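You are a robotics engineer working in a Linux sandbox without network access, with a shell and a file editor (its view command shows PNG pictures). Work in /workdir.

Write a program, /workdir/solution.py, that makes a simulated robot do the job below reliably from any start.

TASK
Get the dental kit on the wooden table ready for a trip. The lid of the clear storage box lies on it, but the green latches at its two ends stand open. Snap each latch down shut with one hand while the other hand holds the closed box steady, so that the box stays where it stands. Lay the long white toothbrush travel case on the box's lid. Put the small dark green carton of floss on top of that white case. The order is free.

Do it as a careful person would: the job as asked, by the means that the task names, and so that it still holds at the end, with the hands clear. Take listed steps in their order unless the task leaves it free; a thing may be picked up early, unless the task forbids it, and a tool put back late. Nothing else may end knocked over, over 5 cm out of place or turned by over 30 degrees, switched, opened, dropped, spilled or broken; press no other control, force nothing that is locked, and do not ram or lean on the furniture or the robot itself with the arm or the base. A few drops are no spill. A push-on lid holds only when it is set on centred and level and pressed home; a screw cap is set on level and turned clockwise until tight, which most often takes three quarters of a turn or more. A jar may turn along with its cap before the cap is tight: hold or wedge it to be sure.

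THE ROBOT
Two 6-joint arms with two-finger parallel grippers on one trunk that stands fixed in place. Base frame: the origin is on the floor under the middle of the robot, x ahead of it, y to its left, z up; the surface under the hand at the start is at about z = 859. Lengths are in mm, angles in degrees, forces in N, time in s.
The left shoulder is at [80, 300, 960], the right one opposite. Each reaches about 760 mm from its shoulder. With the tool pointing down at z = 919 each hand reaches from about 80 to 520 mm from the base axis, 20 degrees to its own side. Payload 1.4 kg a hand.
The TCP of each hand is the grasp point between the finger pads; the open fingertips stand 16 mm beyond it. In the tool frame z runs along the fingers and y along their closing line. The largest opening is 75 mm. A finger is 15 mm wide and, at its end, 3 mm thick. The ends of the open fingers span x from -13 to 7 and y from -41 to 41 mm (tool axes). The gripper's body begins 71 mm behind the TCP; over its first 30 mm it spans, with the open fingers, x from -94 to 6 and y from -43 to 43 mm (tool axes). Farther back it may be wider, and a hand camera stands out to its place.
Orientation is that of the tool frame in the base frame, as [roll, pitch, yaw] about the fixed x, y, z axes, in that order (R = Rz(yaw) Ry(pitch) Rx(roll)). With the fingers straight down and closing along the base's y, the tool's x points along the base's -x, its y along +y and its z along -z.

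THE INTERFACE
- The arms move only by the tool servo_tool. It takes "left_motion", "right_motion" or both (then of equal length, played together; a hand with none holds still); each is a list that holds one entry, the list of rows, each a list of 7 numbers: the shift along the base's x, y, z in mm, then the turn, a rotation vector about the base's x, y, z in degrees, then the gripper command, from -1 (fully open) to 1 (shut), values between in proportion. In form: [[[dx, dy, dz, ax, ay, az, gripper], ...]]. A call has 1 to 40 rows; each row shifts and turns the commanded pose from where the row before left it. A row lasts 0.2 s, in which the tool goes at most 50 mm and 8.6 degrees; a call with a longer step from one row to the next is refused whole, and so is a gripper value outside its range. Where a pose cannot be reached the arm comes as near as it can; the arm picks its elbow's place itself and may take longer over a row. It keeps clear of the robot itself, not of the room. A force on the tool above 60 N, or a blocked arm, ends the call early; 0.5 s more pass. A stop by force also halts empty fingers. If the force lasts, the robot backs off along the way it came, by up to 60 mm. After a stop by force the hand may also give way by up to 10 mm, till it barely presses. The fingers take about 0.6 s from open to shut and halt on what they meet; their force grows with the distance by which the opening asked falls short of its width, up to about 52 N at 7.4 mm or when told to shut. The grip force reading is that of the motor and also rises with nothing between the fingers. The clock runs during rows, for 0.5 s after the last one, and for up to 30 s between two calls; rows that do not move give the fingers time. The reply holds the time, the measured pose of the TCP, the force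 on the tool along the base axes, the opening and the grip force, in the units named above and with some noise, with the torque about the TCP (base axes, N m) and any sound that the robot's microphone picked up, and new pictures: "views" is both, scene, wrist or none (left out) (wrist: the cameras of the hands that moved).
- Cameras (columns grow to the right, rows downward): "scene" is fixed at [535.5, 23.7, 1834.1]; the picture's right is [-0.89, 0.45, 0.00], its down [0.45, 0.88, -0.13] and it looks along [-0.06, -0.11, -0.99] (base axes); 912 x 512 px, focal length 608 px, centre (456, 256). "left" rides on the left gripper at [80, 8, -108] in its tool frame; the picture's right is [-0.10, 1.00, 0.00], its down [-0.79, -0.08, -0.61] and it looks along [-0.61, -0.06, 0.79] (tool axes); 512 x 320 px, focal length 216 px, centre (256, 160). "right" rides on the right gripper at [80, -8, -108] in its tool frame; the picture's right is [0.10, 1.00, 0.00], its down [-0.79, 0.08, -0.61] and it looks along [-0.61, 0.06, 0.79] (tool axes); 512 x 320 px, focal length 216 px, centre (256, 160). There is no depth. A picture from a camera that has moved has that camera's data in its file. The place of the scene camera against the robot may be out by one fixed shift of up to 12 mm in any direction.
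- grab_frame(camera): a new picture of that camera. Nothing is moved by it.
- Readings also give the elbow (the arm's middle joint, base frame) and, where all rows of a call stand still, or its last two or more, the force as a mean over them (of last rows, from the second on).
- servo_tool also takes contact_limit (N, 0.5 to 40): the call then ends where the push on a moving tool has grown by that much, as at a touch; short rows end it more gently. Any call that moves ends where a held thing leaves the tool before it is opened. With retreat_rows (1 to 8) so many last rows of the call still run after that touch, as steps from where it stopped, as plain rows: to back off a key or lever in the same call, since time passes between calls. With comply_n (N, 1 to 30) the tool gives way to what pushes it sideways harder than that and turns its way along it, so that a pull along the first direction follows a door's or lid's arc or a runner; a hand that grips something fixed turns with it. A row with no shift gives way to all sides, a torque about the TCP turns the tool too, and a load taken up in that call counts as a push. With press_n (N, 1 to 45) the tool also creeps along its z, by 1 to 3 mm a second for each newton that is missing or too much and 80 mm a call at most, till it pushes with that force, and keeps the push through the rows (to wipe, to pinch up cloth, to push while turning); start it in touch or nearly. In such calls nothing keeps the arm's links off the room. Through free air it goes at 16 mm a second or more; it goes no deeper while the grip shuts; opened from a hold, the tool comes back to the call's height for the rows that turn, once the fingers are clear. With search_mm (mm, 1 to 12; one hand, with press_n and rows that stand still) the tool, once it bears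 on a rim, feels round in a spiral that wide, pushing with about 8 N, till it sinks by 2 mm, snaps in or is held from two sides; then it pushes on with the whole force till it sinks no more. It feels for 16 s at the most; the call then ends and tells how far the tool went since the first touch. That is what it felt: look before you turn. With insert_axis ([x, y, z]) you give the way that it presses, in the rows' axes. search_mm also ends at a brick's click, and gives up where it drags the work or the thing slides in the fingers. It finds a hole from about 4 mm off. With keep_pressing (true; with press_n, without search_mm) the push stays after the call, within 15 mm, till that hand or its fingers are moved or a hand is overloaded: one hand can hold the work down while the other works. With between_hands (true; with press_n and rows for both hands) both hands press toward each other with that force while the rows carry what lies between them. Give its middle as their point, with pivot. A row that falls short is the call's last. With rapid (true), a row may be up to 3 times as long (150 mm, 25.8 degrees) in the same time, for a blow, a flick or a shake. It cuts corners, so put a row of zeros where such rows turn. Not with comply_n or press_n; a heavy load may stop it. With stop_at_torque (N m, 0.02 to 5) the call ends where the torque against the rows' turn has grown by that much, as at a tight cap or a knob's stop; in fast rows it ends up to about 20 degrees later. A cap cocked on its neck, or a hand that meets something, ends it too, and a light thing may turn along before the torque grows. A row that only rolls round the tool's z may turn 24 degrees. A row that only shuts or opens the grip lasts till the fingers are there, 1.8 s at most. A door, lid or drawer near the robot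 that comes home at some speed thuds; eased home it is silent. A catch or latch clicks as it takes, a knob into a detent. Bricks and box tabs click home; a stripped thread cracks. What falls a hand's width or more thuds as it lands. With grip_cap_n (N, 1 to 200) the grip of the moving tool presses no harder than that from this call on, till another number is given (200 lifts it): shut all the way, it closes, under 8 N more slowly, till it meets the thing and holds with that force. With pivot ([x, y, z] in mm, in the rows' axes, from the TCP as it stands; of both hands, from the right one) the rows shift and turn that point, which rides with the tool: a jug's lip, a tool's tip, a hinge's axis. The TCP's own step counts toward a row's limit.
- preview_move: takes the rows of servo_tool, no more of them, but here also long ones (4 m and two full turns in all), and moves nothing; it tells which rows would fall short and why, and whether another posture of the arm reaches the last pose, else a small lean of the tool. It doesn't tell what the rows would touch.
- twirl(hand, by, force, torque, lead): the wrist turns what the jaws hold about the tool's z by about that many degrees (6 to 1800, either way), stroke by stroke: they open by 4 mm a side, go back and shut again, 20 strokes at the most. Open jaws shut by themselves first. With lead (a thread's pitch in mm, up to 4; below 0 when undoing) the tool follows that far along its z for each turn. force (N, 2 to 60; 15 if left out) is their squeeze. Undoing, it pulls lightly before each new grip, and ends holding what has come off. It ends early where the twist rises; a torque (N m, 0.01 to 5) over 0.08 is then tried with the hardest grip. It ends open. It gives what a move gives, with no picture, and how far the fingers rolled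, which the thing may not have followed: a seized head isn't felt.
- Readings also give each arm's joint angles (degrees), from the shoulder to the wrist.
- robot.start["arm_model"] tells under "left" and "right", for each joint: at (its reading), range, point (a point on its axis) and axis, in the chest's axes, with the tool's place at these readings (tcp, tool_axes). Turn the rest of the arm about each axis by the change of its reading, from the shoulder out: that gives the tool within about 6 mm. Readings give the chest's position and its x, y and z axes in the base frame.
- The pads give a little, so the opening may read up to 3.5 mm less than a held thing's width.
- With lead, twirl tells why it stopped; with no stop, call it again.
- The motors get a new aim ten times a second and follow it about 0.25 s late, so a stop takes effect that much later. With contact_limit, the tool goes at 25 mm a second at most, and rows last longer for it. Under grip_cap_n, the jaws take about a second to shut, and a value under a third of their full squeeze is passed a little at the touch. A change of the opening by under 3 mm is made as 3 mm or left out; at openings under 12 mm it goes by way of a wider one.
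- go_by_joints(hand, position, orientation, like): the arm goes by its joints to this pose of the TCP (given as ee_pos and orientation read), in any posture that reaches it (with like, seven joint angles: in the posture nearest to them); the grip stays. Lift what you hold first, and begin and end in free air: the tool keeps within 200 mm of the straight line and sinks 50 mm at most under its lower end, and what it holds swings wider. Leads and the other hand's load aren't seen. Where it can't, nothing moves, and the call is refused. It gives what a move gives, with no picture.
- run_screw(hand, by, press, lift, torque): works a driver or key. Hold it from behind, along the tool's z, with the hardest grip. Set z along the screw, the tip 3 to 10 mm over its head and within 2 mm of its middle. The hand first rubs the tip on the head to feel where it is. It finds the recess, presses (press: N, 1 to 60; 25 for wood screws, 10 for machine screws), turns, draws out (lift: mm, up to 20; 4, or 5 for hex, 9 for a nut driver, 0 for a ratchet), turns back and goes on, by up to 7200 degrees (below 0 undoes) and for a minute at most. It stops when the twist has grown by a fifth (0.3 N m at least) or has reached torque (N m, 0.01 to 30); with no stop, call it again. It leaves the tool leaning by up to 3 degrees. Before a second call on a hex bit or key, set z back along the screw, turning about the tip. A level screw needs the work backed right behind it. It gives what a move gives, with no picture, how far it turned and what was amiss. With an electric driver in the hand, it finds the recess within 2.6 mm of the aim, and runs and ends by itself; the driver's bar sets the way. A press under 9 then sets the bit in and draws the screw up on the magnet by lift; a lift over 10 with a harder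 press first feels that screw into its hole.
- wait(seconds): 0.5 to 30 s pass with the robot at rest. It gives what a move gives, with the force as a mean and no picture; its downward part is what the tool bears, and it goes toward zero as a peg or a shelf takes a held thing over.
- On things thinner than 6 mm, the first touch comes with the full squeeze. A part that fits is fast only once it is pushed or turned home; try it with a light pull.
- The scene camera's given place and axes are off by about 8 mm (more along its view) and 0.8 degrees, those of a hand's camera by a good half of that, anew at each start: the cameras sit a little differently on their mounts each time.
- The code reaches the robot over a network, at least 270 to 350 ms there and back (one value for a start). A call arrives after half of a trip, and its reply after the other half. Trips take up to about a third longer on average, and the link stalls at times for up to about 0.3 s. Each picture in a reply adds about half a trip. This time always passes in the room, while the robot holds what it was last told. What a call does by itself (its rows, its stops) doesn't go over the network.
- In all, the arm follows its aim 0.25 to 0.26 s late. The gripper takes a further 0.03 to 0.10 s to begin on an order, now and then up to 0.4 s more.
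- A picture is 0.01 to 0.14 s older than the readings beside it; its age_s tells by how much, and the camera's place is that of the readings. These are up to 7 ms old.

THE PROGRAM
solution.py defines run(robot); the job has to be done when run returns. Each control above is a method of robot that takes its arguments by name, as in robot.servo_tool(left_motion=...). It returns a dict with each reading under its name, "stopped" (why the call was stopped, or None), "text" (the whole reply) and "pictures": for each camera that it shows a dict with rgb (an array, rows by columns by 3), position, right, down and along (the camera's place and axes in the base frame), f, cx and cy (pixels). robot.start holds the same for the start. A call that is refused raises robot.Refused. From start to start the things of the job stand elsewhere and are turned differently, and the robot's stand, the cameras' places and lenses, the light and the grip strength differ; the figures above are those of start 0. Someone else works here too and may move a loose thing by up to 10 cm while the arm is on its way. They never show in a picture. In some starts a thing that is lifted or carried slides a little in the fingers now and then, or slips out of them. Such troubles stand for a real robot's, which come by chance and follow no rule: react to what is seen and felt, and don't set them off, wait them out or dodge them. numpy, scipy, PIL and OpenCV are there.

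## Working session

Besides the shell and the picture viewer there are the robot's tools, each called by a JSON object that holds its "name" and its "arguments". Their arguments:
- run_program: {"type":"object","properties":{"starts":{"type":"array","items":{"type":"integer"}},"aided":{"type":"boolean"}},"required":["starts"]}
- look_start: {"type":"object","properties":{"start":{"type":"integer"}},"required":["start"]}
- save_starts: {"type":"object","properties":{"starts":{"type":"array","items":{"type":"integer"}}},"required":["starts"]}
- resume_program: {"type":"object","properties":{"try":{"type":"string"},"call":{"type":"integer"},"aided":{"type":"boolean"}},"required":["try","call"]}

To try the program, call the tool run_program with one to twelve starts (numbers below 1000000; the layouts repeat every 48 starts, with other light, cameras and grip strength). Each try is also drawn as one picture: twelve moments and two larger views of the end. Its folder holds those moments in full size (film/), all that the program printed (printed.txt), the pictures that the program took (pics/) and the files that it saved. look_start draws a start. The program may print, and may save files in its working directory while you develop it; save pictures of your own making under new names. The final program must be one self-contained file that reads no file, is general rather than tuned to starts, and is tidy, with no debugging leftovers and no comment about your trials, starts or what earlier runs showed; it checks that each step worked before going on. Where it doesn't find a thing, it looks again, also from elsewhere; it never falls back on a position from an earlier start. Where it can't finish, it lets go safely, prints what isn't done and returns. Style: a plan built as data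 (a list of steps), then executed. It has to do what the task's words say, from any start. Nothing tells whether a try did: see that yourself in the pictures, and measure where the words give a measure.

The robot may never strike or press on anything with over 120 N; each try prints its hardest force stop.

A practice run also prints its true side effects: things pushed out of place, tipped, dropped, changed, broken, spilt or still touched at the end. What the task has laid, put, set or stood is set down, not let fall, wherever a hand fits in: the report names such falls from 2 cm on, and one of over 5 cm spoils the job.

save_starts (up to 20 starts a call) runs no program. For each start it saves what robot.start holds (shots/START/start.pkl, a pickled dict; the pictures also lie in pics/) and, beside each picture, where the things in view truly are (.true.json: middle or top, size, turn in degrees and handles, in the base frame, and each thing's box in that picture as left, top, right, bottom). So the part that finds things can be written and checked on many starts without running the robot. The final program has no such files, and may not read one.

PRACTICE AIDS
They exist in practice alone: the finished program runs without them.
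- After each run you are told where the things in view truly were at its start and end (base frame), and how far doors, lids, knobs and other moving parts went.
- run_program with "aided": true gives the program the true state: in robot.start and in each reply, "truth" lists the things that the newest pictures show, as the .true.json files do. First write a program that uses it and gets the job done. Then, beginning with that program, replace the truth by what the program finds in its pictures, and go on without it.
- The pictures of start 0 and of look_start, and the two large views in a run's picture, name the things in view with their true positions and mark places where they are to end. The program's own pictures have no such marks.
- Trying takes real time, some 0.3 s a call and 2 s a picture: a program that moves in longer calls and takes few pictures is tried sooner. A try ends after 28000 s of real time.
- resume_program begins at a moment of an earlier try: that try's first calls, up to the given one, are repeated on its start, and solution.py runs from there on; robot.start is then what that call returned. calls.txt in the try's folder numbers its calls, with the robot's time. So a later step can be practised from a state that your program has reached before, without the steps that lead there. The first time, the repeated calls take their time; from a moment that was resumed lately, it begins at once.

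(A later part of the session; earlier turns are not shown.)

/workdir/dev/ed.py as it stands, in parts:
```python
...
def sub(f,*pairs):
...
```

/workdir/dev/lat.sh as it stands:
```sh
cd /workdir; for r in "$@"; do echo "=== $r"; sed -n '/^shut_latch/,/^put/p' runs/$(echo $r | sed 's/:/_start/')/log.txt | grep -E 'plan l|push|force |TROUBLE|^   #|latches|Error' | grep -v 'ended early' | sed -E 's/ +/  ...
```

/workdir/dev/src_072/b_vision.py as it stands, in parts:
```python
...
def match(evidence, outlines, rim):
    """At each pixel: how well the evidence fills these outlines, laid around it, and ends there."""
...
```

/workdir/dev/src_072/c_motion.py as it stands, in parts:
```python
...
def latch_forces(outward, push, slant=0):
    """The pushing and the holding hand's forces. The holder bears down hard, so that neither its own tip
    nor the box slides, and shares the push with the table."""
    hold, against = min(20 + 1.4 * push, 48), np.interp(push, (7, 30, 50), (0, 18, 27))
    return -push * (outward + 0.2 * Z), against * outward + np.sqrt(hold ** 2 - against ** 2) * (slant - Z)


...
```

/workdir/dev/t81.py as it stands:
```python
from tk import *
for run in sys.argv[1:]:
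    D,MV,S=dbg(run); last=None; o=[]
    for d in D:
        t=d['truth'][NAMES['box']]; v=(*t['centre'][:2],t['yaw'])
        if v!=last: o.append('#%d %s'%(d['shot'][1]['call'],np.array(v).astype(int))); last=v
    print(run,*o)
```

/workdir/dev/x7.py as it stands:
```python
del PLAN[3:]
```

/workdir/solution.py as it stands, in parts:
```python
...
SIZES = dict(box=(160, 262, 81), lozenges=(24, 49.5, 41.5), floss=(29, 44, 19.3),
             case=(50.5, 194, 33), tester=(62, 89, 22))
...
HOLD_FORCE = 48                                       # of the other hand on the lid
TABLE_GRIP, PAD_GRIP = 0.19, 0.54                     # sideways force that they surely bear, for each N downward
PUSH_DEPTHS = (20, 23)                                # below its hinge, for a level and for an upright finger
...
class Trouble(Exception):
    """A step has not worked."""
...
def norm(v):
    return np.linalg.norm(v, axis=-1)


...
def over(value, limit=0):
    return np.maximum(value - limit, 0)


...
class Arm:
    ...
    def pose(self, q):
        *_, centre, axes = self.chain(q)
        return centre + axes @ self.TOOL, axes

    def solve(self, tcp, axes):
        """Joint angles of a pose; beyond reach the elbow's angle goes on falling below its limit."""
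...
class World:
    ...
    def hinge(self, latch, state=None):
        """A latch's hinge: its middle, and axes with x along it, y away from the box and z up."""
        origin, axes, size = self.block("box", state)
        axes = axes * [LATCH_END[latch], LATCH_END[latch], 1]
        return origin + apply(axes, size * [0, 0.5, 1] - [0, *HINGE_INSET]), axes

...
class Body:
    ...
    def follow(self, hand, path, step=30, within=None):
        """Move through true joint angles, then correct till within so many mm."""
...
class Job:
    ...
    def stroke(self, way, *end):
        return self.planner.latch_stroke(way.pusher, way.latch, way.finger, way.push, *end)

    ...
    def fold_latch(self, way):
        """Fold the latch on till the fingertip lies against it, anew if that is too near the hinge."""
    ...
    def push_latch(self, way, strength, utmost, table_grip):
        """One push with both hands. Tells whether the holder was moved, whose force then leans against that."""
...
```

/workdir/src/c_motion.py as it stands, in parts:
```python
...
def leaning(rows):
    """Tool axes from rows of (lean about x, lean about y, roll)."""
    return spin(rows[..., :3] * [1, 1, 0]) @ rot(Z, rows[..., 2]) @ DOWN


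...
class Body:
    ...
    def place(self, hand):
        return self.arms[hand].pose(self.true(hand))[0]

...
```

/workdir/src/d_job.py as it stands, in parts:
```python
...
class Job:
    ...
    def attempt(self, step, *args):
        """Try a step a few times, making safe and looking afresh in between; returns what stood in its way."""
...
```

```bash
cd /workdir && cat > dev/t115.py <<'E'
import re,glob,numpy as np,sys
from scipy.spatial.transform import Rotation
rows=[]
for f in sorted(glob.glob('/workdir/runs/0[4-9]*_start*/log.txt')):
    run=f.split('/')[3]
    if int(run[:3])<int(sys.argv[1]): continue
    cur=None
    for l in open(f):
        m=re.match(r'\s+plan (latch .) (\w+) (\w+) (-?\d) \[([^]]*)\]',l)
        if m:
            p=np.array(m[5].split(),float); cur=dict(run=run,l=m[1][-1],f=int(m[4]),lean=np.hypot(*p[:2]),P=[],click=False,tr='');rows.append(cur);continue
        if cur is None: continue
        m=re.match(r'\s+push #\d+ \[([^]]*)\]',l)
        if m and not cur['tr']: cur['P'].append(np.array(m[1].split(),float))
        if 'heard: click' in l and cur['P'] and not cur['tr']: cur['click']=True
        if l.startswith('TROUBLE') and not cur['tr']: cur['tr']=l[8:40].strip()
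        if l.startswith(('put','withdraw')): cur=None
rows=[r for r in rows if r['P']]
print(len(rows))
for r in sorted(rows,key=lambda r:r['lean']):
    if r['lean']>55 or not r['click'] or r['P'][0][1]<3:
        print(r['run'].replace('_start',':'),r['l'],r['f'],'%.0f'%r['lean'],' '.join('%.0f/%.0f'%(p[1],-p[2]) for p in r['P'][:8]),'OK' if r['click'] else 'FAIL '+r['tr'][:22])
E
python3 dev/t115.py 55
```

```text
184
069:171 B 0 21 7/26 FAIL 
070:171 B 0 21 7/27 FAIL 
058:80 B 0 21 6/25 FAIL 
055:80 B 0 22 6/26 FAIL 
069:164 B 0 28 7/28 FAIL 
069:163 A 0 28 6/26 FAIL 
055:102 B 0 29 9/25 7/28 -16/10 FAIL the finger slides off 
058:130 B 0 30 -0/30 -5/32 OK
058:80 A 0 31 4/29 FAIL 
055:80 A 0 31 4/28 FAIL 
063:155 A 0 31 6/28 FAIL 
069:163 B 0 32 4/27 FAIL 
069:170 B 0 33 7/29 FAIL 
070:170 B 0 33 8/28 FAIL 
073:44 B 0 35 9/26 8/26 7/27 -14/23 FAIL the hold on the box sl
074:44 B 0 37 9/26 8/26 7/27 -32/37 FAIL the hold on the box sl
073:44 B 0 39 8/27 3/28 -22/28 FAIL the hold on the box sl
074:44 B 0 39 3/27 -5/27 FAIL the hold on the box sl
074:42 B 0 45 2/28 -0/31 -5/34 -5/34 -5/36 -7/37 -7/37 -8/37 OK
073:42 B 0 45 2/28 -1/31 -6/34 OK
059:147 A 0 56 12/22 11/22 8/24 OK
070:195 A 0 56 12/20 9/22 OK
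055:105 B 0 60 7/25 4/26 OK
055:57 B 0 60 4/27 1/29 OK
056:105 B 0 60 6/31 2/32 OK
056:153 B 0 60 -2/35 -8/37 OK
076:153 B 0 60 7/26 1/27 OK
058:105 B 0 60 8/16 5/17 OK
058:153 B 0 60 3/27 -2/30 OK
074:150 A 0 60 5/19 4/24 -2/32 -1/32 -4/35 -4/36 -7/41 -11/42 OK
074:102 A 0 60 6/23 3/31 -2/34 -3/35 -3/35 -5/42 -7/42 -8/42 OK
056:102 A 0 61 3/31 2/32 -3/32 OK
055:102 A 0 61 4/31 2/32 -4/36 OK
056:150 A 0 61 4/30 1/30 -5/34 OK
070:177 A 0 63 7/28 6/30 2/31 OK
058:129 A 0 64 5/26 FAIL 
069:165 B 0 66 3/32 FAIL 
076:47 B 0 66 16/19 15/19 14/19 14/19 13/19 9/22 OK
063:159 A 0 76 10/19 6/22 OK
076:157 A 1 76 7/24 4/26 OK
063:157 A 1 76 9/20 6/23 OK
074:157 A 1 76 10/21 7/22 6/23 6/23 6/23 6/23 6/24 2/24 OK
073:47 B -1 76 12/17 11/19 9/19 7/18 6/20 5/19 -1/30 OK
069:164 A 1 77 9/23 FAIL 
073:47 B 1 77 9/16 8/18 7/18 5/18 16/30 FAIL a move ended early (st
074:44 A 1 78 8/20 7/21 4/22 4/21 4/21 4/21 4/22 2/23 OK
063:155 B -1 78 12/15 8/12 6/12 6/11 OK
076:44 A 1 79 11/19 10/20 6/21 OK
070:179 B -1 79 7/19 6/18 4/18 0/20 OK
073:44 A 1 80 9/19 9/20 4/21 OK
059:131 B -1 80 4/22 3/22 1/23 -3/23 OK
063:131 B -1 80 9/21 8/21 4/24 OK
076:47 B -1 81 -3/26 -5/27 -6/29 -7/30 -8/32 -10/34 -10/35 -12/36 FAIL the hold on the box sl
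073:47 B -1 81 18/17 17/17 7/19 FAIL a move ended early (ou
069:170 A 1 84 1/21 FAIL 
070:170 A 1 84 -0/22 FAIL 
```

```bash
cd /workdir/dev && cat > e9.py <<'E'
from ed import sub
sub('a',('# On a folded latch till it clicks','HOLD_FORCE'),
'''# On a folded latch till it clicks: the force, and the share of the widest lead that it may take.
# The first one lasts. The last one, which the robot itself ends, is for a latch that has withstood an attempt.
PUSHES = ((8, 0.65), (18, 1), (26, 1), (33, 1), (40, 1), (46, 1), (52, 1.35))
''')
E
cat ed.py
```

```text
import glob
def sub(f,*pairs):
    f=glob.glob('/workdir/src/'+f+'_*.py')[0] if len(f)==1 else f; s=open(f).read()
    for a,b in zip(pairs[::2],pairs[1::2]):
        if isinstance(a,tuple):
            assert s.count(a[0])==1,(f,a,s.count(a[0])); i=s.index(a[0]); j=s.index(a[1],i+1) if a[1] else len(s); s=s[:i]+b+s[j:]
        else:
            assert s.count(a)==1,(f,a,s.count(a)); s=s.replace(a,b)
    open(f,'w').write(s)
```

```bash
cd /workdir/dev && cat >> e9.py <<'E'
sub('d','''        self.done, self.unseen, self.taken_at = set(), set(SIZES), {}
''','''        self.done, self.stiff, self.unseen, self.taken_at = set(), set(), set(SIZES), {}
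''',('''        shut = body.arms[way.pusher].pose(self.stroke(way)[-1])[0]
        table_grip''','    def leave_latch'),'''        shut = body.arms[way.pusher].pose(self.stroke(way)[-1])[0] @ axes
        table_grip, at_its_limit, places = TABLE_GRIP, False, []
        for strength, utmost in PUSHES if way.latch in self.stiff else PUSHES[:-1]:
            while places and not at_its_limit and not body.clicked and table_grip < PAD_GRIP:
                hold = self.latch_forces(way, strength, utmost, table_grip)[1] @ axes
                if hold[1] < -hold[2] * PAD_GRIP:
                    break
                table_grip += 0.05
                at_its_limit = self.push_latch(way, HOLD_FORCE * table_grip, 1, table_grip)
            if not body.clicked:
                self.push_latch(way, strength, utmost, table_grip)
            if body.clicked:
                return
            places.append(body.place(way.pusher) @ axes)
            (aside, _, up), beyond = places[-1] - places[0], shut[1] - places[-1][1]
            if up > 6 or abs(aside) > 20:
                self.deeper[way.latch] += 3
                raise Trouble("the finger slides off the latch")
            if way.uprightness() < 0.35 and beyond > 8 + len(places):
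                self.deeper[way.latch] -= 3
                raise Trouble("the finger has gone under the latch")
        self.deeper[way.latch] += -3 if beyond > 8 else 3
        self.stiff.add(way.latch)
        raise Trouble("the latch has not clicked")

''','np.interp(-leaning(way.push)[2, 2], (0, 1), PUSH_DEPTHS)','np.interp(way.uprightness(), (0, 1), PUSH_DEPTHS)')
sub('c','''its place from the hinge

''','''its place from the hinge

    def uprightness(self):
        return -leaning(self.push)[2, 2]

''')
E
python3 e9.py && cd .. && cat src/[a-d]_*.py dev/x7.py dev/hook.py > solution.py && python3 -c "import solution" && grep -n "uprightness" -B3 -A3 src/c_motion.py
```

```text
26-    push: np.ndarray            # the pusher's leaning and its shift along the hinge
27-    hold: np.ndarray            # the holder's leaning and its place from the hinge
28-
29:    def uprightness(self):
30-        return -leaning(self.push)[2, 2]
31-
32-
```

{"name": "run_program", "arguments": {"starts": [47,95,143,92,140,90,131,179], "aided": true}}

```text
start 47: the program ran to its end; ended at 497 s after 173 calls; force stops 0; side effects: none; picture: runs/077_start47/film.png
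truly, at the start (base frame, mm): clear storage box middle [519.0, 65.0, 903.0], turned -104.0 degrees; clear box front latch middle [383.0, 104.0, 950.0], turned to 90.0 degrees (shut 0.0, open 90.0); clear box back latch middle [658.0, 36.0, 950.0], turned to 90.0 degrees (shut 0.0, open 90.0); toothbrush travel case middle [565.0, -188.0, 884.0], turned 161.0 degrees; clear box lid middle [519.0, 65.0, 944.0], turned -104.0 degrees; mint floss pack middle [462.0, 248.0, 877.0], turned -103.0 degrees; throat lozenges pack middle [539.0, 223.0, 889.0], turned 176.0 degrees; whitening strips box middle [447.0, 68.0, 887.0], turned -104.0 degrees; toothbrush middle [538.0, 91.0, 910.0], turned -104.0 degrees; floss picks box middle [558.0, 55.0, 887.0], turned -104.0 degrees; guest towel middle [586.0, -522.0, 868.0], its own corners [[342.0, -346.0, 869.0], [314.0, -636.0, 871.0], [813.0, -688.0, 869.0], [841.0, -397.0, 869.0]], 100% lying open; cotton scarf middle [665.0, 525.0, 868.0], its own corners [[431.0, 797.0, 869.0], [400.0, 302.0, 870.0], [897.0, 257.0, 869.0], [928.0, 752.0, 869.0]], 100% lying open
truly, at the end (base frame, mm): clear storage box middle [495.0, 77.0, 903.0], turned -106.0 degrees; clear box front latch middle [368.0, 119.0, 931.0], turned to -0.0 degrees (shut 0.0, open 90.0); clear box back latch middle [624.0, 45.0, 931.0], turned to -0.0 degrees (shut 0.0, open 90.0); toothbrush travel case middle [565.0, -188.0, 884.0], turned 161.0 degrees; clear box lid middle [495.0, 77.0, 944.0], turned -106.0 degrees; mint floss pack middle [462.0, 248.0, 877.0], turned -103.0 degrees; throat lozenges pack middle [539.0, 223.0, 889.0], turned 176.0 degrees; whitening strips box middle [424.0, 82.0, 887.0], turned -106.0 degrees; guest towel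 middle [586.0, -522.0, 868.0], its own corners [[342.0, -346.0, 869.0], [314.0, -636.0, 871.0], [813.0, -688.0, 869.0], [841.0, -397.0, 869.0]], 100% lying open; toothbrush middle [515.0, 102.0, 910.0], turned -106.0 degrees
truly, parts that move: clear box front latch turns from 0 (shut) to 90 (open) degrees: 90 at the start, -0 to 90 on the way, -0 at the end; clear box back latch turns from 0 (shut) to 90 (open) degrees: 90 at the start, -0 to 90 on the way, -0 at the end

start 95: the program ran to its end; ended at 183 s after 68 calls; force stops 0; side effects: none; picture: runs/077_start95/film.png
truly, at the start (base frame, mm): clear storage box middle [519.0, 65.0, 903.0], turned -104.0 degrees; clear box front latch middle [383.0, 104.0, 950.0], turned to 90.0 degrees (shut 0.0, open 90.0); clear box back latch middle [658.0, 36.0, 950.0], turned to 90.0 degrees (shut 0.0, open 90.0); toothbrush travel case middle [565.0, -188.0, 884.0], turned 161.0 degrees; clear box lid middle [519.0, 65.0, 944.0], turned -104.0 degrees; mint floss pack middle [462.0, 248.0, 877.0], turned -103.0 degrees; throat lozenges pack middle [539.0, 223.0, 889.0], turned 176.0 degrees; whitening strips box middle [447.0, 68.0, 887.0], turned -104.0 degrees; toothbrush middle [538.0, 91.0, 910.0], turned -104.0 degrees; floss picks box middle [558.0, 55.0, 887.0], turned -104.0 degrees; guest towel middle [586.0, -522.0, 868.0], its own corners [[342.0, -346.0, 869.0], [314.0, -636.0, 871.0], [813.0, -688.0, 869.0], [841.0, -397.0, 869.0]], 100% lying open; cotton scarf middle [665.0, 525.0, 868.0], its own corners [[431.0, 797.0, 869.0], [400.0, 302.0, 870.0], [897.0, 257.0, 869.0], [928.0, 752.0, 869.0]], 100% lying open; battery tester button middle [741.0, -245.0,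 888.0], slid to -0.0 (shut 0.0, open 2.0)
truly, at the end (base frame, mm): clear storage box middle [518.0, 65.0, 903.0], turned -104.0 degrees; clear box front latch middle [390.0, 102.0, 931.0], turned to -0.0 degrees (shut 0.0, open 90.0); clear box back latch middle [648.0, 38.0, 931.0], turned to -0.0 degrees (shut 0.0, open 90.0); toothbrush travel case middle [565.0, -188.0, 884.0], turned 161.0 degrees; clear box lid middle [518.0, 65.0, 944.0], turned -104.0 degrees; mint floss pack middle [462.0, 248.0, 877.0], turned -103.0 degrees; throat lozenges pack middle [539.0, 223.0, 889.0], turned 176.0 degrees; guest towel middle [586.0, -522.0, 868.0], its own corners [[342.0, -346.0, 869.0], [314.0, -636.0, 871.0], [813.0, -688.0, 869.0], [841.0, -397.0, 869.0]], 100% lying open; whitening strips box middle [446.0, 67.0, 887.0], turned -104.0 degrees; toothbrush middle [537.0, 91.0, 910.0], turned -104.0 degrees
truly, parts that move: clear box front latch turns from 0 (shut) to 90 (open) degrees: 90 at the start, -0 to 90 on the way, -0 at the end; clear box back latch turns from 0 (shut) to 90 (open) degrees: 90 at the start, -0 to 90 on the way, -0 at the end; battery tester button slides from 0 (shut) to 2 (open) mm: -0 at the start, -0 to -0 on the way, -0 at the end

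start 143: the program ran to its end; ended at 187 s after 66 calls; force stops 0; side effects: none; picture: runs/077_start143/film.png
truly, at the start (base frame, mm): clear storage box middle [519.0, 65.0, 903.0], turned -104.0 degrees; clear box front latch middle [383.0, 104.0, 950.0], turned to 90.0 degrees (shut 0.0, open 90.0); clear box back latch middle [658.0, 36.0, 950.0], turned to 90.0 degrees (shut 0.0, open 90.0); toothbrush travel case middle [565.0, -188.0, 884.0], turned 161.0 degrees; clear box lid middle [519.0, 65.0, 944.0], turned -104.0 degrees; mint floss pack middle [462.0, 248.0, 877.0], turned -103.0 degrees; throat lozenges pack middle [539.0, 223.0, 889.0], turned 176.0 degrees; whitening strips box middle [447.0, 68.0, 887.0], turned -104.0 degrees; toothbrush middle [538.0, 91.0, 910.0], turned -104.0 degrees; floss picks box middle [558.0, 55.0, 887.0], turned -104.0 degrees; guest towel middle [586.0, -522.0, 868.0], its own corners [[342.0, -346.0, 869.0], [314.0, -636.0, 871.0], [813.0, -688.0, 869.0], [841.0, -397.0, 869.0]], 100% lying open; cotton scarf middle [665.0, 525.0, 868.0], its own corners [[431.0, 797.0, 869.0], [400.0, 302.0, 870.0], [897.0, 257.0, 869.0], [928.0, 752.0, 869.0]], 100% lying open; battery tester button middle [741.0, -245.0, 888.0], slid to -0.0 (shut 0.0, open 2.0)
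truly, at the end (base frame, mm): clear storage box middle [519.0, 66.0, 903.0], turned -104.0 degrees; clear box front latch middle [391.0, 103.0, 931.0], turned to -0.0 degrees (shut 0.0, open 90.0); clear box back latch middle [649.0, 38.0, 931.0], turned to -0.0 degrees (shut 0.0, open 90.0); toothbrush travel case middle [565.0, -188.0, 884.0], turned 161.0 degrees; clear box lid middle [519.0, 66.0, 944.0], turned -104.0 degrees; mint floss pack middle [462.0, 248.0, 877.0], turned -103.0 degrees; throat lozenges pack middle [539.0, 223.0, 889.0], turned 176.0 degrees; guest towel middle [586.0, -522.0, 868.0], its own corners [[342.0, -346.0, 869.0], [314.0, -636.0, 871.0], [813.0, -688.0, 869.0], [841.0, -397.0, 869.0]], 100% lying open; whitening strips box middle [447.0, 68.0, 887.0], turned -104.0 degrees; toothbrush middle [538.0, 92.0, 910.0], turned -104.0 degrees
truly, parts that move: clear box front latch turns from 0 (shut) to 90 (open) degrees: 90 at the start, -0 to 90 on the way, -0 at the end; clear box back latch turns from 0 (shut) to 90 (open) degrees: 90 at the start, -0 to 90 on the way, -0 at the end; battery tester button slides from 0 (shut) to 2 (open) mm: -0 at the start, -0 to -0 on the way, -0 at the end

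start 92: the program ran to its end; ended at 179 s after 65 calls; force stops 0; side effects: none; picture: runs/077_start92/film.png
truly, at the start (base frame, mm): clear storage box middle [486.0, -89.0, 891.0], turned 96.0 degrees; clear box front latch middle [627.0, -79.0, 938.0], turned to 90.0 degrees (shut 0.0, open 90.0); clear box back latch middle [346.0, -109.0, 938.0], turned to 90.0 degrees (shut 0.0, open 90.0); toothbrush travel case middle [535.0, -262.0, 873.0], turned -92.0 degrees; clear box lid middle [486.0, -89.0, 932.0], turned 96.0 degrees; mint floss pack middle [411.0, 115.0, 865.0], turned -20.0 degrees; toothbrush middle [477.0, -120.0, 899.0], turned 96.0 degrees; floss picks box middle [446.0, -93.0, 875.0], turned 96.0 degrees; throat lozenges pack middle [624.0, 155.0, 877.0], turned 175.0 degrees; whitening strips box middle [554.0, -67.0, 875.0], turned 96.0 degrees; cotton scarf middle [635.0, 465.0, 856.0], its own corners [[405.0, 741.0, 857.0], [367.0, 246.0, 858.0], [864.0, 194.0, 857.0], [902.0, 689.0, 857.0]], 100% lying open; battery tester button middle [700.0, -306.0, 876.0], slid to -0.0 (shut 0.0, open 2.0); guest towel middle [542.0, -580.0, 857.0], its own corners [[300.0, -400.0, 857.0], [268.0, -690.0, 859.0], [767.0, -749.0, 857.0], [799.0, -459.0, 858.0]], 100% lying open; battery tester middle [718.0, -295.0, 867.0], turned -103.0 degrees; rechargeable battery middle [706.0, -141.0, 867.0], turned -91.0 degrees; rechargeable battery middle [709.0, -110.0, 867.0], turned -95.0 degrees
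truly, at the end (base frame, mm): clear storage box middle [489.0, -87.0, 891.0], turned 96.0 degrees; clear box front latch middle [622.0, -78.0, 919.0], turned to -0.0 degrees (shut 0.0, open 90.0); clear box back latch middle [357.0, -106.0, 919.0], turned to -0.0 degrees (shut 0.0, open 90.0); toothbrush travel case middle [535.0, -262.0, 873.0], turned -92.0 degrees; clear box lid middle [489.0, -87.0, 932.0], turned 96.0 degrees; mint floss pack middle [411.0, 115.0, 865.0], turned -20.0 degrees; guest towel middle [542.0, -580.0, 857.0], its own corners [[300.0, -400.0, 857.0], [268.0, -690.0, 859.0], [767.0, -749.0, 857.0], [799.0, -459.0, 858.0]], 100% lying open; toothbrush middle [480.0, -118.0, 899.0], turned 96.0 degrees; floss picks box middle [449.0, -91.0, 875.0], turned 96.0 degrees; cotton scarf middle [635.0, 465.0, 856.0], its own corners [[405.0, 741.0, 857.0], [367.0, 246.0, 858.0], [864.0, 194.0, 857.0], [902.0, 689.0, 857.0]], 100% lying open
truly, parts that move: clear box front latch turns from 0 (shut) to 90 (open) degrees: 90 at the start, -0 to 90 on the way, -0 at the end; clear box back latch turns from 0 (shut) to 90 (open) degrees: 90 at the start, -0 to 90 on the way, -0 at the end; battery tester button slides from 0 (shut) to 2 (open) mm: -0 at the start, -0 to -0 on the way, -0 at the end

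start 140: the program ran to its end; ended at 207 s after 75 calls; force stops 0; side effects: none; picture: runs/077_start140/film.png
truly, at the start (base frame, mm): clear storage box middle [486.0, -89.0, 891.0], turned 96.0 degrees; clear box front latch middle [627.0, -79.0, 938.0], turned to 90.0 degrees (shut 0.0, open 90.0); clear box back latch middle [346.0, -109.0, 938.0], turned to 90.0 degrees (shut 0.0, open 90.0); toothbrush travel case middle [535.0, -262.0, 873.0], turned -92.0 degrees; clear box lid middle [486.0, -89.0, 932.0], turned 96.0 degrees; mint floss pack middle [411.0, 115.0, 865.0], turned -20.0 degrees; toothbrush middle [477.0, -120.0, 899.0], turned 96.0 degrees; floss picks box middle [446.0, -93.0, 875.0], turned 96.0 degrees; throat lozenges pack middle [624.0, 155.0, 877.0], turned 175.0 degrees; whitening strips box middle [554.0, -67.0, 875.0], turned 96.0 degrees; cotton scarf middle [635.0, 465.0, 856.0], its own corners [[405.0, 741.0, 857.0], [367.0, 246.0, 858.0], [864.0, 194.0, 857.0], [902.0, 689.0, 857.0]], 100% lying open; battery tester button middle [700.0, -306.0, 876.0], slid to -0.0 (shut 0.0, open 2.0); guest towel middle [542.0, -580.0, 857.0], its own corners [[300.0, -400.0, 857.0], [268.0, -690.0, 859.0], [767.0, -749.0, 857.0], [799.0, -459.0, 858.0]], 100% lying open; battery tester middle [718.0, -295.0, 867.0], turned -103.0 degrees; rechargeable battery middle [706.0, -141.0, 867.0], turned -91.0 degrees; rechargeable battery middle [709.0, -110.0, 867.0], turned -95.0 degrees
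truly, at the end (base frame, mm): clear storage box middle [490.0, -87.0, 891.0], turned 96.0 degrees; clear box front latch middle [623.0, -78.0, 919.0], turned to -0.0 degrees (shut 0.0, open 90.0); clear box back latch middle [358.0, -106.0, 919.0], turned to -0.0 degrees (shut 0.0, open 90.0); toothbrush travel case middle [535.0, -262.0, 873.0], turned -92.0 degrees; clear box lid middle [490.0, -87.0, 932.0], turned 96.0 degrees; mint floss pack middle [411.0, 115.0, 865.0], turned -20.0 degrees; guest towel middle [542.0, -580.0, 857.0], its own corners [[300.0, -400.0, 857.0], [268.0, -690.0, 859.0], [767.0, -749.0, 857.0], [799.0, -459.0, 858.0]], 100% lying open; toothbrush middle [481.0, -118.0, 899.0], turned 96.0 degrees; floss picks box middle [450.0, -91.0, 875.0], turned 96.0 degrees; cotton scarf middle [635.0, 465.0, 856.0], its own corners [[405.0, 741.0, 857.0], [367.0, 246.0, 858.0], [864.0, 194.0, 857.0], [902.0, 689.0, 857.0]], 100% lying open
truly, parts that move: clear box front latch turns from 0 (shut) to 90 (open) degrees: 90 at the start, -0 to 90 on the way, -0 at the end; clear box back latch turns from 0 (shut) to 90 (open) degrees: 90 at the start, -0 to 90 on the way, -0 at the end; battery tester button slides from 0 (shut) to 2 (open) mm: -0 at the start, -0 to -0 on the way, -0 at the end

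start 90: the program ran to its end; ended at 173 s after 61 calls; force stops 0; side effects: none; picture: runs/077_start90/film.png
truly, at the start (base frame, mm): clear storage box middle [619.0, 191.0, 892.0], turned -175.0 degrees; clear box front latch middle [611.0, 333.0, 939.0], turned to 90.0 degrees (shut 0.0, open 90.0); clear box back latch middle [638.0, 51.0, 939.0], turned to 90.0 degrees (shut 0.0, open 90.0); toothbrush travel case middle [649.0, -17.0, 873.0], turned 95.0 degrees; clear box lid middle [619.0, 191.0, 933.0], turned -175.0 degrees; mint floss pack middle [499.0, 264.0, 866.0], turned 84.0 degrees; whitening strips box middle [598.0, 259.0, 876.0], turned -175.0 degrees; throat lozenges pack middle [598.0, 358.0, 877.0], turned -175.0 degrees; floss picks box middle [623.0, 151.0, 876.0], turned -175.0 degrees; toothbrush middle [650.0, 182.0, 899.0], turned -175.0 degrees; guest towel middle [683.0, -376.0, 857.0], its own corners [[412.0, -244.0, 858.0], [434.0, -535.0, 860.0], [935.0, -501.0, 858.0], [913.0, -210.0, 858.0]], 100% lying open; rechargeable battery middle [749.0, 239.0, 868.0], turned -89.0 degrees; rechargeable battery middle [752.0, 209.0, 868.0], turned -85.0 degrees; rechargeable battery middle [755.0, 178.0, 868.0], turned -81.0 degrees; battery dish middle [757.0, 162.0, 866.0], turned -85.0 degrees; rechargeable battery middle [758.0, 147.0, 868.0], turned -89.0 degrees
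truly, at the end (base frame, mm): clear storage box middle [620.0, 192.0, 892.0], turned -175.0 degrees; clear box front latch middle [613.0, 325.0, 920.0], turned to -0.0 degrees (shut 0.0, open 90.0); clear box back latch middle [637.0, 60.0, 920.0], turned to -0.0 degrees (shut 0.0, open 90.0); toothbrush travel case middle [649.0, -17.0, 873.0], turned 95.0 degrees; clear box lid middle [620.0, 192.0, 933.0], turned -175.0 degrees; mint floss pack middle [499.0, 264.0, 866.0], turned 84.0 degrees; throat lozenges pack middle [598.0, 358.0, 877.0], turned -175.0 degrees; whitening strips box middle [599.0, 260.0, 876.0], turned -175.0 degrees
truly, parts that move: clear box front latch turns from 0 (shut) to 90 (open) degrees: 90 at the start, -0 to 90 on the way, -0 at the end; clear box back latch turns from 0 (shut) to 90 (open) degrees: 90 at the start, -0 to 90 on the way, -0 at the end; battery tester button slides from 0 (shut) to 2 (open) mm: -0 at the start, -0 to -0 on the way, -0 at the end

start 131: the program ran to its end; ended at 263 s after 95 calls; force stops 0; side effects: none; picture: runs/077_start131/film.png
truly, at the start (base frame, mm): clear storage box middle [483.0, 90.0, 890.0], turned -99.0 degrees; clear box front latch middle [344.0, 118.0, 937.0], turned to 90.0 degrees (shut 0.0, open 90.0); clear box back latch middle [623.0, 72.0, 937.0], turned to 90.0 degrees (shut 0.0, open 90.0); toothbrush travel case middle [497.0, -179.0, 871.0], turned -157.0 degrees; clear box lid middle [483.0, 90.0, 931.0], turned -99.0 degrees; mint floss pack middle [384.0, 228.0, 865.0], turned 87.0 degrees; throat lozenges pack middle [476.0, 276.0, 875.0], turned -178.0 degrees; toothbrush middle [499.0, 118.0, 898.0], turned -99.0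 degrees; whitening strips box middle [411.0, 87.0, 874.0], turned -99.0 degrees; floss picks box middle [522.0, 83.0, 874.0], turned -99.0 degrees; guest towel middle [596.0, -459.0, 856.0], its own corners [[334.0, -311.0, 856.0], [338.0, -603.0, 859.0], [840.0, -600.0, 856.0], [836.0, -308.0, 857.0]], 100% lying open; cotton scarf middle [559.0, 589.0, 856.0], its own corners [[296.0, 834.0, 856.0], [320.0, 338.0, 858.0], [820.0, 349.0, 856.0], [796.0, 845.0, 856.0]], 100% lying open; rechargeable battery middle [700.0, 151.0, 866.0], turned -92.0 degrees; battery tester button middle [719.0, -168.0, 875.0], slid to -0.0 (shut 0.0, open 2.0); rechargeable battery middle [701.0, 120.0, 866.0], turned -88.0 degrees; rechargeable battery middle [702.0, 89.0, 866.0], turned -84.0 degrees
truly, at the end (base frame, mm): clear storage box middle [482.0, 91.0, 890.0], turned -100.0 degrees; clear box front latch middle [352.0, 118.0, 919.0], turned to -0.0 degrees (shut 0.0, open 90.0); clear box back latch middle [615.0, 74.0, 919.0], turned to -0.0 degrees (shut 0.0, open 90.0); toothbrush travel case middle [497.0, -179.0, 871.0], turned -157.0 degrees; clear box lid middle [482.0, 91.0, 931.0], turned -100.0 degrees; mint floss pack middle [384.0, 228.0, 865.0], turned 87.0 degrees; throat lozenges pack middle [476.0, 276.0, 875.0], turned -178.0 degrees; whitening strips box middle [411.0, 88.0, 874.0], turned -100.0 degrees; guest towel middle [596.0, -459.0, 856.0], its own corners [[334.0, -311.0, 856.0], [338.0, -603.0, 859.0], [840.0, -600.0, 856.0], [836.0, -308.0, 857.0]], 100% lying open; cotton scarf middle [559.0, 589.0, 856.0], its own corners [[296.0, 834.0, 856.0], [320.0, 338.0, 858.0], [820.0, 349.0, 856.0], [796.0, 845.0, 856.0]], 100% lying open; toothbrush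 middle [499.0, 119.0, 898.0], turned -100.0 degrees; floss picks box middle [522.0, 84.0, 874.0], turned -100.0 degrees
truly, parts that move: clear box front latch turns from 0 (shut) to 90 (open) degrees: 90 at the start, -0 to 90 on the way, -0 at the end; clear box back latch turns from 0 (shut) to 90 (open) degrees: 90 at the start, -0 to 90 on the way, -0 at the end; battery tester button slides from 0 (shut) to 2 (open) mm: -0 at the start, -0 to -0 on the way, -0 at the end

start 179: the program ran to its end; ended at 185 s after 65 calls; force stops 0; side effects: none; picture: runs/077_start179/film.png
truly, at the start (base frame, mm): clear storage box middle [483.0, 90.0, 890.0], turned -99.0 degrees; clear box front latch middle [344.0, 118.0, 937.0], turned to 90.0 degrees (shut 0.0, open 90.0); clear box back latch middle [623.0, 72.0, 937.0], turned to 90.0 degrees (shut 0.0, open 90.0); toothbrush travel case middle [497.0, -179.0, 871.0], turned -157.0 degrees; clear box lid middle [483.0, 90.0, 931.0], turned -99.0 degrees; mint floss pack middle [384.0, 228.0, 865.0], turned 87.0 degrees; throat lozenges pack middle [476.0, 276.0, 875.0], turned -178.0 degrees; toothbrush middle [499.0, 118.0, 898.0], turned -99.0 degrees; whitening strips box middle [411.0, 87.0, 874.0], turned -99.0 degrees; floss picks box middle [522.0, 83.0, 874.0], turned -99.0 degrees; guest towel middle [596.0, -459.0, 856.0], its own corners [[334.0, -311.0, 856.0], [338.0, -603.0, 859.0], [840.0, -600.0, 856.0], [836.0, -308.0, 857.0]], 100% lying open; cotton scarf middle [559.0, 589.0, 856.0], its own corners [[296.0, 834.0, 856.0], [320.0, 338.0, 858.0], [820.0, 349.0, 856.0], [796.0, 845.0, 856.0]], 100% lying open; rechargeable battery middle [700.0, 151.0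, 866.0], turned -92.0 degrees; battery tester button middle [719.0, -168.0, 875.0], slid to -0.0 (shut 0.0, open 2.0); rechargeable battery middle [701.0, 120.0, 866.0], turned -88.0 degrees; battery tester middle [736.0, -155.0, 866.0], turned -96.0 degrees
truly, at the end (base frame, mm): clear storage box middle [482.0, 91.0, 890.0], turned -100.0 degrees; clear box front latch middle [351.0, 118.0, 919.0], turned to -0.0 degrees (shut 0.0, open 90.0); clear box back latch middle [614.0, 74.0, 919.0], turned to -0.0 degrees (shut 0.0, open 90.0); toothbrush travel case middle [497.0, -179.0, 871.0], turned -157.0 degrees; clear box lid middle [482.0, 91.0, 931.0], turned -100.0 degrees; mint floss pack middle [384.0, 228.0, 865.0], turned 87.0 degrees; throat lozenges pack middle [476.0, 276.0, 875.0], turned -178.0 degrees; whitening strips box middle [410.0, 88.0, 874.0], turned -100.0 degrees; guest towel middle [596.0, -459.0, 856.0], its own corners [[334.0, -311.0, 856.0], [338.0, -603.0, 859.0], [840.0, -600.0, 856.0], [836.0, -308.0, 857.0]], 100% lying open; cotton scarf middle [559.0, 589.0, 856.0], its own corners [[296.0, 834.0, 856.0], [320.0, 338.0, 858.0], [820.0, 349.0, 856.0], [796.0, 845.0, 856.0]], 100% lying open; toothbrush middle [498.0, 118.0, 898.0], turned -100.0 degrees; floss picks box middle [521.0, 84.0, 874.0], turned -100.0 degrees
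truly, parts that move: clear box front latch turns from 0 (shut) to 90 (open) degrees: 90 at the start, 0 to 90 on the way, -0 at the end; clear box back latch turns from 0 (shut) to 90 (open) degrees: 90 at the start, -0 to 90 on the way, -0 at the end; battery tester button slides from 0 (shut) to 2 (open) mm: -0 at the start, -0 to -0 on the way, -0 at the end
```

```bash
cd /workdir && sh dev/lat.sh 077:47 077:131 | grep -v '^ 0.19 \[[-0-9]* -18'; grep -h 'latches' runs/077*/log.txt | tr -s ' ' | tr '\n' ';'
```

```text
=== 077:47
 plan latch A right left 0 [23 -35 165 -4] [-35 -2 47 -2 -90]
 0.19 [0 -8 -2] [0 3 -26] -> #30 [-6 8 -28] [-1 -86 -1]
 0.19 [1 -26 -5] [-1 19 -36] CLICK -> #32 [-7 2 -32] [0 -85 -1]
 latches 0 91
 plan latch B right left -1 [77 -22 24 18] [-10 -22 85 18 -180]
 0.19 [0 -8 -2] [0 3 -28] -> #60 [19 17 -13] [15 -187 -7]
 0.19 [0 -26 -5] [0 18 -44] -> #62 [19 15 -13] [14 -189 -8]
 0.24 [0 -12 -2] [0 2 -41] -> #63 [19 14 -12] [14 -190 -8]
 0.24 [-1 -31 -6] [1 20 -43] -> #64 [18 13 -14] [13 -191 -8]
 0.24 [-1 -31 -6] [1 20 -43] -> #65 [18 12 -13] [12 -192 -8]
 0.24 [-1 -31 -6] [1 20 -43] -> #66 [18 11 -13] [12 -193 -8]
TROUBLE the latch has not clicked #66
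 plan latch B right left -1 [77 -22 23 18] [-6 -26 -144 19 -191]
 0.19 [0 -8 -2] [0 3 -28] -> #91 [18 12 -24] [18 -198 -7]
 0.19 [0 -26 -5] [0 18 -44] -> #93 [17 -7 -40] [18 -200 -7]
TROUBLE the finger has gone under the latch #93
 plan latch B right left -1 [76 -23 16 19] [-8 -28 -143 18 -198]
 0.19 [0 -8 -2] [0 3 -27] -> #122 [19 16 -14] [22 -205 -7]
 0.19 [0 -26 -5] [0 18 -44] -> #124 [19 14 -15] [21 -207 -7]
 0.24 [0 -12 -2] [0 2 -39] -> #125 [19 13 -15] [20 -208 -7]
 0.24 [0 -31 -6] [0 21 -43] -> #126 [19 12 -15] [20 -209 -7]
 0.24 [0 -31 -6] [0 21 -43] -> #127 [18 11 -15] [19 -210 -7]
 0.24 [0 -31 -6] [0 21 -43] -> #128 [19 10 -15] [19 -211 -7]
 0.29 [0 -14 -3] [0 3 -40] -> #129 [18 9 -15] [19 -211 -7]
 0.34 [0 -16 -3] [0 3 -41] -> #130 [18 8 -16] [19 -213 -7]
 0.39 [0 -19 -4] [0 3 -41] -> #131 [18 7 -16] [19 -213 -7]
 0.44 [0 -21 -4] [0 3 -41] -> #132 [17 6 -16] [18 -214 -6]
 0.49 [0 -23 -5] [0 3 -42] -> #133 [17 5 -17] [18 -215 -7]
 0.49 [0 -41 -8] [0 21 -43] #134 stopped in row 15 (right hand): the arm was blocked (hand on something outside)]
 -> #134 [4 5 -13] [14 -209 6]
 plan latch B right left 0 [73 -21 -25 24] [-7 -21 87 24 -173]
 0.19 [0 -8 -2] [0 2 -30] -> #161 [28 18 -18] [23 -182 -11]
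 0.19 [-1 -26 -5] [1 18 -44] -> #163 [28 16 -19] [23 -183 -11]
 0.24 [0 -12 -2] [0 1 -43] -> #164 [28 16 -18] [22 -184 -11]
 0.29 [0 -14 -3] [0 2 -43] -> #165 [28 15 -19] [22 -185 -11]
 0.29 [-1 -33 -7] [1 21 -43] CLICK -> #166 [28 10 -21] [21 -186 -11]
 latches 6 1
077:47 #0 [ 519   65 -104] #39 [ 520   65 -104] #76 [ 514   68 -105] #103 [ 511   70 -105] #146 [ 499   75 -105] #173 [ 495   77 -106]
=== 077:131
 plan latch A right left 0 [26 -34 169 -3] [-30 1 30 -5 -93]
 0.19 [0 -8 -2] [0 3 -27] -> #30 [-5 8 -26] [-1 -91 -1]
 0.19 [1 -26 -5] [-1 18 -44] -> #32 [-5 5 -27] [0 -91 -2]
 0.24 [1 -12 -2] [0 2 -41] -> #33 [-5 5 -28] [-0 -91 -2]
 0.29 [1 -14 -3] [0 2 -41] -> #34 [-5 4 -27] [0 -92 -1]
 0.29 [2 -33 -7] [-1 21 -41] CLICK -> #35 [-5 2 -28] [0 -93 -2]
 latches 3 91
 plan latch B right left -1 [78 -16 15 19] [-3 -21 81 20 -174]
 0.19 [0 -8 -2] [0 2 -31] -> #60 [22 -5 -31] [14 -182 -9]
TROUBLE the finger has gone under the latch #60
 plan latch B right left -1 [79 -16 20 19] [-8 -20 -146 20 -182]
 0.19 [0 -8 -2] [0 2 -31] -> #86 [19 6 -19] [16 -190 -7]
 0.19 [0 -26 -5] [0 18 -44] CLICK -> #88 [19 2 -20] [15 -191 -7]
 latches 2 0
077:131 #0 [483  90 -99] #42 [485  90 -99] #95 [ 482   91 -100]
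 latches 90 90; latches 3 91; latches 2 0; latches 90 90; latches 0 88; latches 1 3; latches 90 91; latches 1 92; latches 1 0; latches 90 90; latches 2 91; latches 3 0; latches 89 90; latches 0 91; latches 6 1; latches 91 90; latches 0 87; latches 0 2; latches 90 90; latches 0 89; latches 1 3; latches 90 90; latches 1 91; latches 1 0;
```

```bash
cd /workdir && for s in 47 131 95 143 179; do echo == $s; sed -n '/plan latch B/,$p' runs/077_start$s/log.txt | awk '/plan latch/{p=1;print "--"} p&&(/go right/||/observe.*right/){print} p&&/push #/{print;p=0}' | sed -E 's/ +/ /g' | cut -c1-90; done
```

```text
== 47
--
 20 observe #43 right [['box']] [ 2.2 -1.6 -5. ] fi 100/66/0 bo 79/69/7 bo 84/70/2 
 go right #47 err [-0. 0.5 1.6] F [ 0.5 -0.2 0.5]
 22 observe #48 right [] [ 2.1 -2.8 0.1] fi 99/73/0 bo 66/70/5 bo 61/70/5 bo 62/69/5 bo 61
 go right #52 err [ 0.9 -0.9 1.9] F [8.9 2.1 0. ]
 go right #53 err [ 4.9 -1.9 14.1] F [7.2 1.4 0.7]
 go right #55 err [13.1 -7.4 -3.9] F [11.1 1.5 -2. ]
 go right #56 err [-0.4 1.2 2. ] F [4. 0.9 1.4]
 go right #57 err [12.2 -4.3 4.4] F [11.2 2.2 0.5]
 go right #58 err [-0.4 2.4 3.7] F [-7.5 -2.5 0. ]
 go right #59 err [12. -3.6 7.6] F [9.6 1.5 0. ]
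 push #60 [ 19. 17.3 -13.2] [4 1 1] [ 15.3 -187.9 -7.7] [ 0 -4 24]
--
 25 observe #79 right [['box']] [-0.2 0.5 -2.5] fi 98/70/0 bo 85/25/2 
 go right #83 err [-0.3 1.1 1.3] F [-5.3 -1.9 0.1]
 27 observe #84 right [] [-2.1 2.6 2.1] fi 98/74/0 bo!21/0/3 bo!27/0/3 bo!15/4/1 
 go right #88 err [ 1.5 -0.4 -0.2] F [ 5.7 2.2 -0.5]
 go right #89 err [ 2.1 -2.4 1.5] F [4.5 1.5 0.7]
 go right #90 err [ 9.1 -3.5 -0.1] F [ 9.5 2.4 -1. ]
 push #91 [ 18.6 12.6 -24.1] [3 1 2] [ 18.4 -198.9 -7.4] [ 1 1 26]
--
 30 observe #106 right [['box']] [ 1.9 -2.1 -3.1] fi 99/76/0 bo 79/35/1 bo 79/35/0 
 go right #110 err [ 0.3 -0.1 3.5] F [-3.7 -1.3 0.7]
 32 observe #111 right [] [ 2.3 -3.1 -0.6] fi 98/80/0 bo 81/22/4 
 go right #115 err [ 0.3 -0.1 -3.4] F [-4.7 -2. 0.8]
 go right #116 err [-1. 0.1 -4.8] F [-1.2 0.5 -0.6]
 go right #117 err [11.8 -5.3 1.8] F [10.5 1.4 -1. ]
 go right #118 err [-0.8 3.3 2. ] F [-7.9 -2.8 0. ]
 go right #119 err [11.6 -4. 6.3] F [10.2 2.6 0.3]
 go right #120 err [-0.6 1.9 2.3] F [-8.9 -1.9 -0.1]
 go right #121 err [11.4 -4.4 10.2] F [9.6 0.6 0.1]
 push #122 [ 19.4 16.6 -14.9] [1 5 1] [ 22. -205.2 -7.4] [ 2 -2 24]
--
 35 observe #149 right [['box']] [-2.1 3.1 1.4] bo 87/53/0 bo 87/54/0 
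 go right #153 err [-1.3 0.3 -0.5] F [-7. -1.5 -0.2]
 37 observe #154 right [] [ 3.5 -5.1 -0.2] bo 96/59/6 
 go right #158 err [ 0.2 0.6 -3. ] F [7.6 2.1 0.6]
 go right #159 err [ 0.6 -3.5 -6.4] F [-0.9 0.2 1.6]
 go right #160 err [12.1 -7.5 -3.5] F [11.1 1.2 -1.7]
 push #161 [ 28.3 18.8 -18.4] [1 6 2] [ 23.4 -182.2 -11.7] [ 0 -1 27]
== 131
--
 16 observe #46 right [['box']] [ 2.3 -2.5 -3.1] fi 95/88/0 bo 89/88/2 bo 93/90/1 
 go right #50 err [-3.6 -1.1 -2.2] F [-8.2 -4.2 0.3]
 18 observe #51 right [] [ 0.9 -0.3 -2.2] fi 100/87/0 bo 86/73/1 
 go right #55 err [-0.7 -1. 1.2] F [-7.4 -3.1 0. ]
 go right #56 err [-2.1 1.9 16. ] F [2.4 0.4 1.1]
 go right #59 err [ 7.1 -4.5 -18.5] F [ 9.6 2.7 -2.4]
 push #60 [ 22. -5.9 -31.7] [-2 8 1] [ 14.7 -182. -9. ] [ 1 1 28]
--
 20 observe #73 right [['box']] [-0.2 0.1 1.5] fi 93/89/0 bo 71/28/0 bo 71/28/0 bo 71/28/0
 go right #77 err [-0.9 0.4 1.8] F [7.6 1.7 1.3]
 22 observe #78 right [] [-0.1 0.3 0.9] fi 96/91/0 bo!74/16/1 
 go right #83 err [-0.8 0.3 -2.2] F [-5. -2.2 -1.2]
 go right #84 err [-0. -1.3 -0.7] F [-1.8 -0.6 1.6]
 go right #85 err [ 3.7 -0.6 -1.8] F [16.1 6.2 -1.8]
 push #86 [ 19. 6.7 -19.4] [1 6 1] [ 16.2 -190.1 -7.9] [ 1 -2 26]
== 95
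--
 16 observe #43 right [['box']] [ 5.2 -5.8 -5.7] fi 100/67/0 bo 88/78/6 bo 89/79/2 
 go right #47 err [-0.5 0.8 3.4] F [-14. -5.2 -0.8]
 18 observe #48 right [] [ 2.6 -3.4 -1.8] fi 99/77/0 bo 82/66/8 
 go right #53 err [-1.2 0.8 0.9] F [-6.8 -2.2 -0.3]
 go right #54 err [ 4.1 -4.5 -0.6] F [ 8.5 1.5 -0.9]
 go right #55 err [11.9 -6.9 2.6] F [ 9.6 2.2 -0.5]
 go right #56 err [-1.6 1.7 0.9] F [-13.1 -3.9 -1. ]
 go right #57 err [10.5 -3.6 9.5] F [3. 0. 0.9]
 go right #58 err [-0.1 -0. 2.1] F [-5. -0.3 0.7]
 go right #59 err [11. -3.9 8.9] F [10.4 2.4 0. ]
 push #60 [ 20. 16.2 -18.5] [-1 9 1] [ 16. -187.6 -10.8] [ 0 -1 28]
== 143
--
 16 observe #44 right [['box']] [ 1.7 -1.6 -4.5] fi 98/89/0 bo 79/86/6 bo 80/88/1 
 go right #48 err [-0.9 1.1 -0.8] F [-7.9 -2.7 -0.2]
 18 observe #49 right [] [-2.2 3. 2.7] fi 97/88/0 bo!50/80/5 bo!48/77/1 bo!50/80/5 bo!55/7
 go right #53 err [ 0.6 0.3 -1.5] F [4.5 0.6 1.7]
 go right #54 err [ 2.1 -0.7 15.1] F [3.7 1.1 1.3]
 go right #56 err [ 8.3 -4.8 -6.6] F [12.4 2.8 -2.2]
 push #57 [ 22.3 12.1 -20.8] [5 0 2] [ 17. -185. -8.7] [-1 0 26]
== 179
--
 16 observe #43 right [['box']] [ 2.1 -2.4 -0.9] fi 99/77/0 bo 88/90/1 bo 88/91/1 
 go right #47 err [ 0.3 -0.5 1.3] F [-3.3 -1.1 0.9]
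 18 observe #48 right [] [-0.3 0.8 -2.8] fi 96/79/0 bo 93/88/1 
 go right #52 err [-1.1 0.2 1.3] F [ 0.6 -0.3 -0.1]
 go right #53 err [-0.1 -0.1 15.5] F [4.5 1.8 2. ]
 go right #55 err [ 4.7 -1.3 1.2] F [10.2 3.4 -0.9]
 push #56 [ 20.6 7.7 -20.7] [0 5 2] [ 17.4 -178. -4. ] [ 1 -2 27]
```

```bash
cd /workdir/dev && cat > e10.py <<'E'
from ed import sub
sub('d',('    def fold_latch','    def latch_forces'),'''    def fold_latch(self, way):
        """Fold the latch on till the fingertip lies against it. If that is too near the hinge,
        or a level finger too near the edge, draw it off and set it on again."""
        body, arm = self.body, self.body.arms[way.pusher]
        depth = np.interp(way.uprightness(), (0, 1), PUSH_DEPTHS) + self.deeper[way.latch]
        sunk = np.clip(arm.pose(self.stroke(way)[3])[0][2] - body.place(way.pusher)[2], 0, 5)
        body.follow(way.pusher, self.stroke(way, depth - sunk, 2)[4:], 3)
        goal, axes = arm.pose(self.stroke(way, depth, 2)[-1])
        off, lower = 18 * self.world.hinge(way.latch)[1][:, 1], 0
        for count in range(3):
            too_high = body.place(way.pusher)[2] - goal[2]
            if body.clicked or -2.5 - 40 * over(way.uprightness(), LEVEL) < too_high < 2.5:
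                return
            if count:
                lower += np.clip(0.8 * too_high, -5, 5)
            detour = np.array([off + too_high * Z, off - lower * Z, -lower * Z])
            body.follow(way.pusher, arm.solve(goal + detour, axes), 4)

''','''way.uprightness() < 0.35''','way.uprightness() < LEVEL',
'''        table_grip, at_its_limit, places = TABLE_GRIP, False, []
        for strength, utmost in PUSHES if way.latch in self.stiff else PUSHES[:-1]:
''','''        table_grip, at_its_limit, hardest, places = TABLE_GRIP, False, 0, []
        for strength, utmost in PUSHES if way.latch in self.stiff else PUSHES[:-1]:
            force = norm(self.latch_forces(way, strength, utmost, table_grip)[0])
            if force < hardest + 1.5:
                continue
            hardest = force
''')
sub('a','''LATCH_END = {''','''LEVEL = 0.35                                          # the sine of the slope up to which a finger counts as level
LATCH_END = {''')
E
python3 e10.py && cd .. && cat src/[a-d]_*.py dev/x7.py dev/hook.py > solution.py && python3 -c "import solution"
```

```text
(no output)
```

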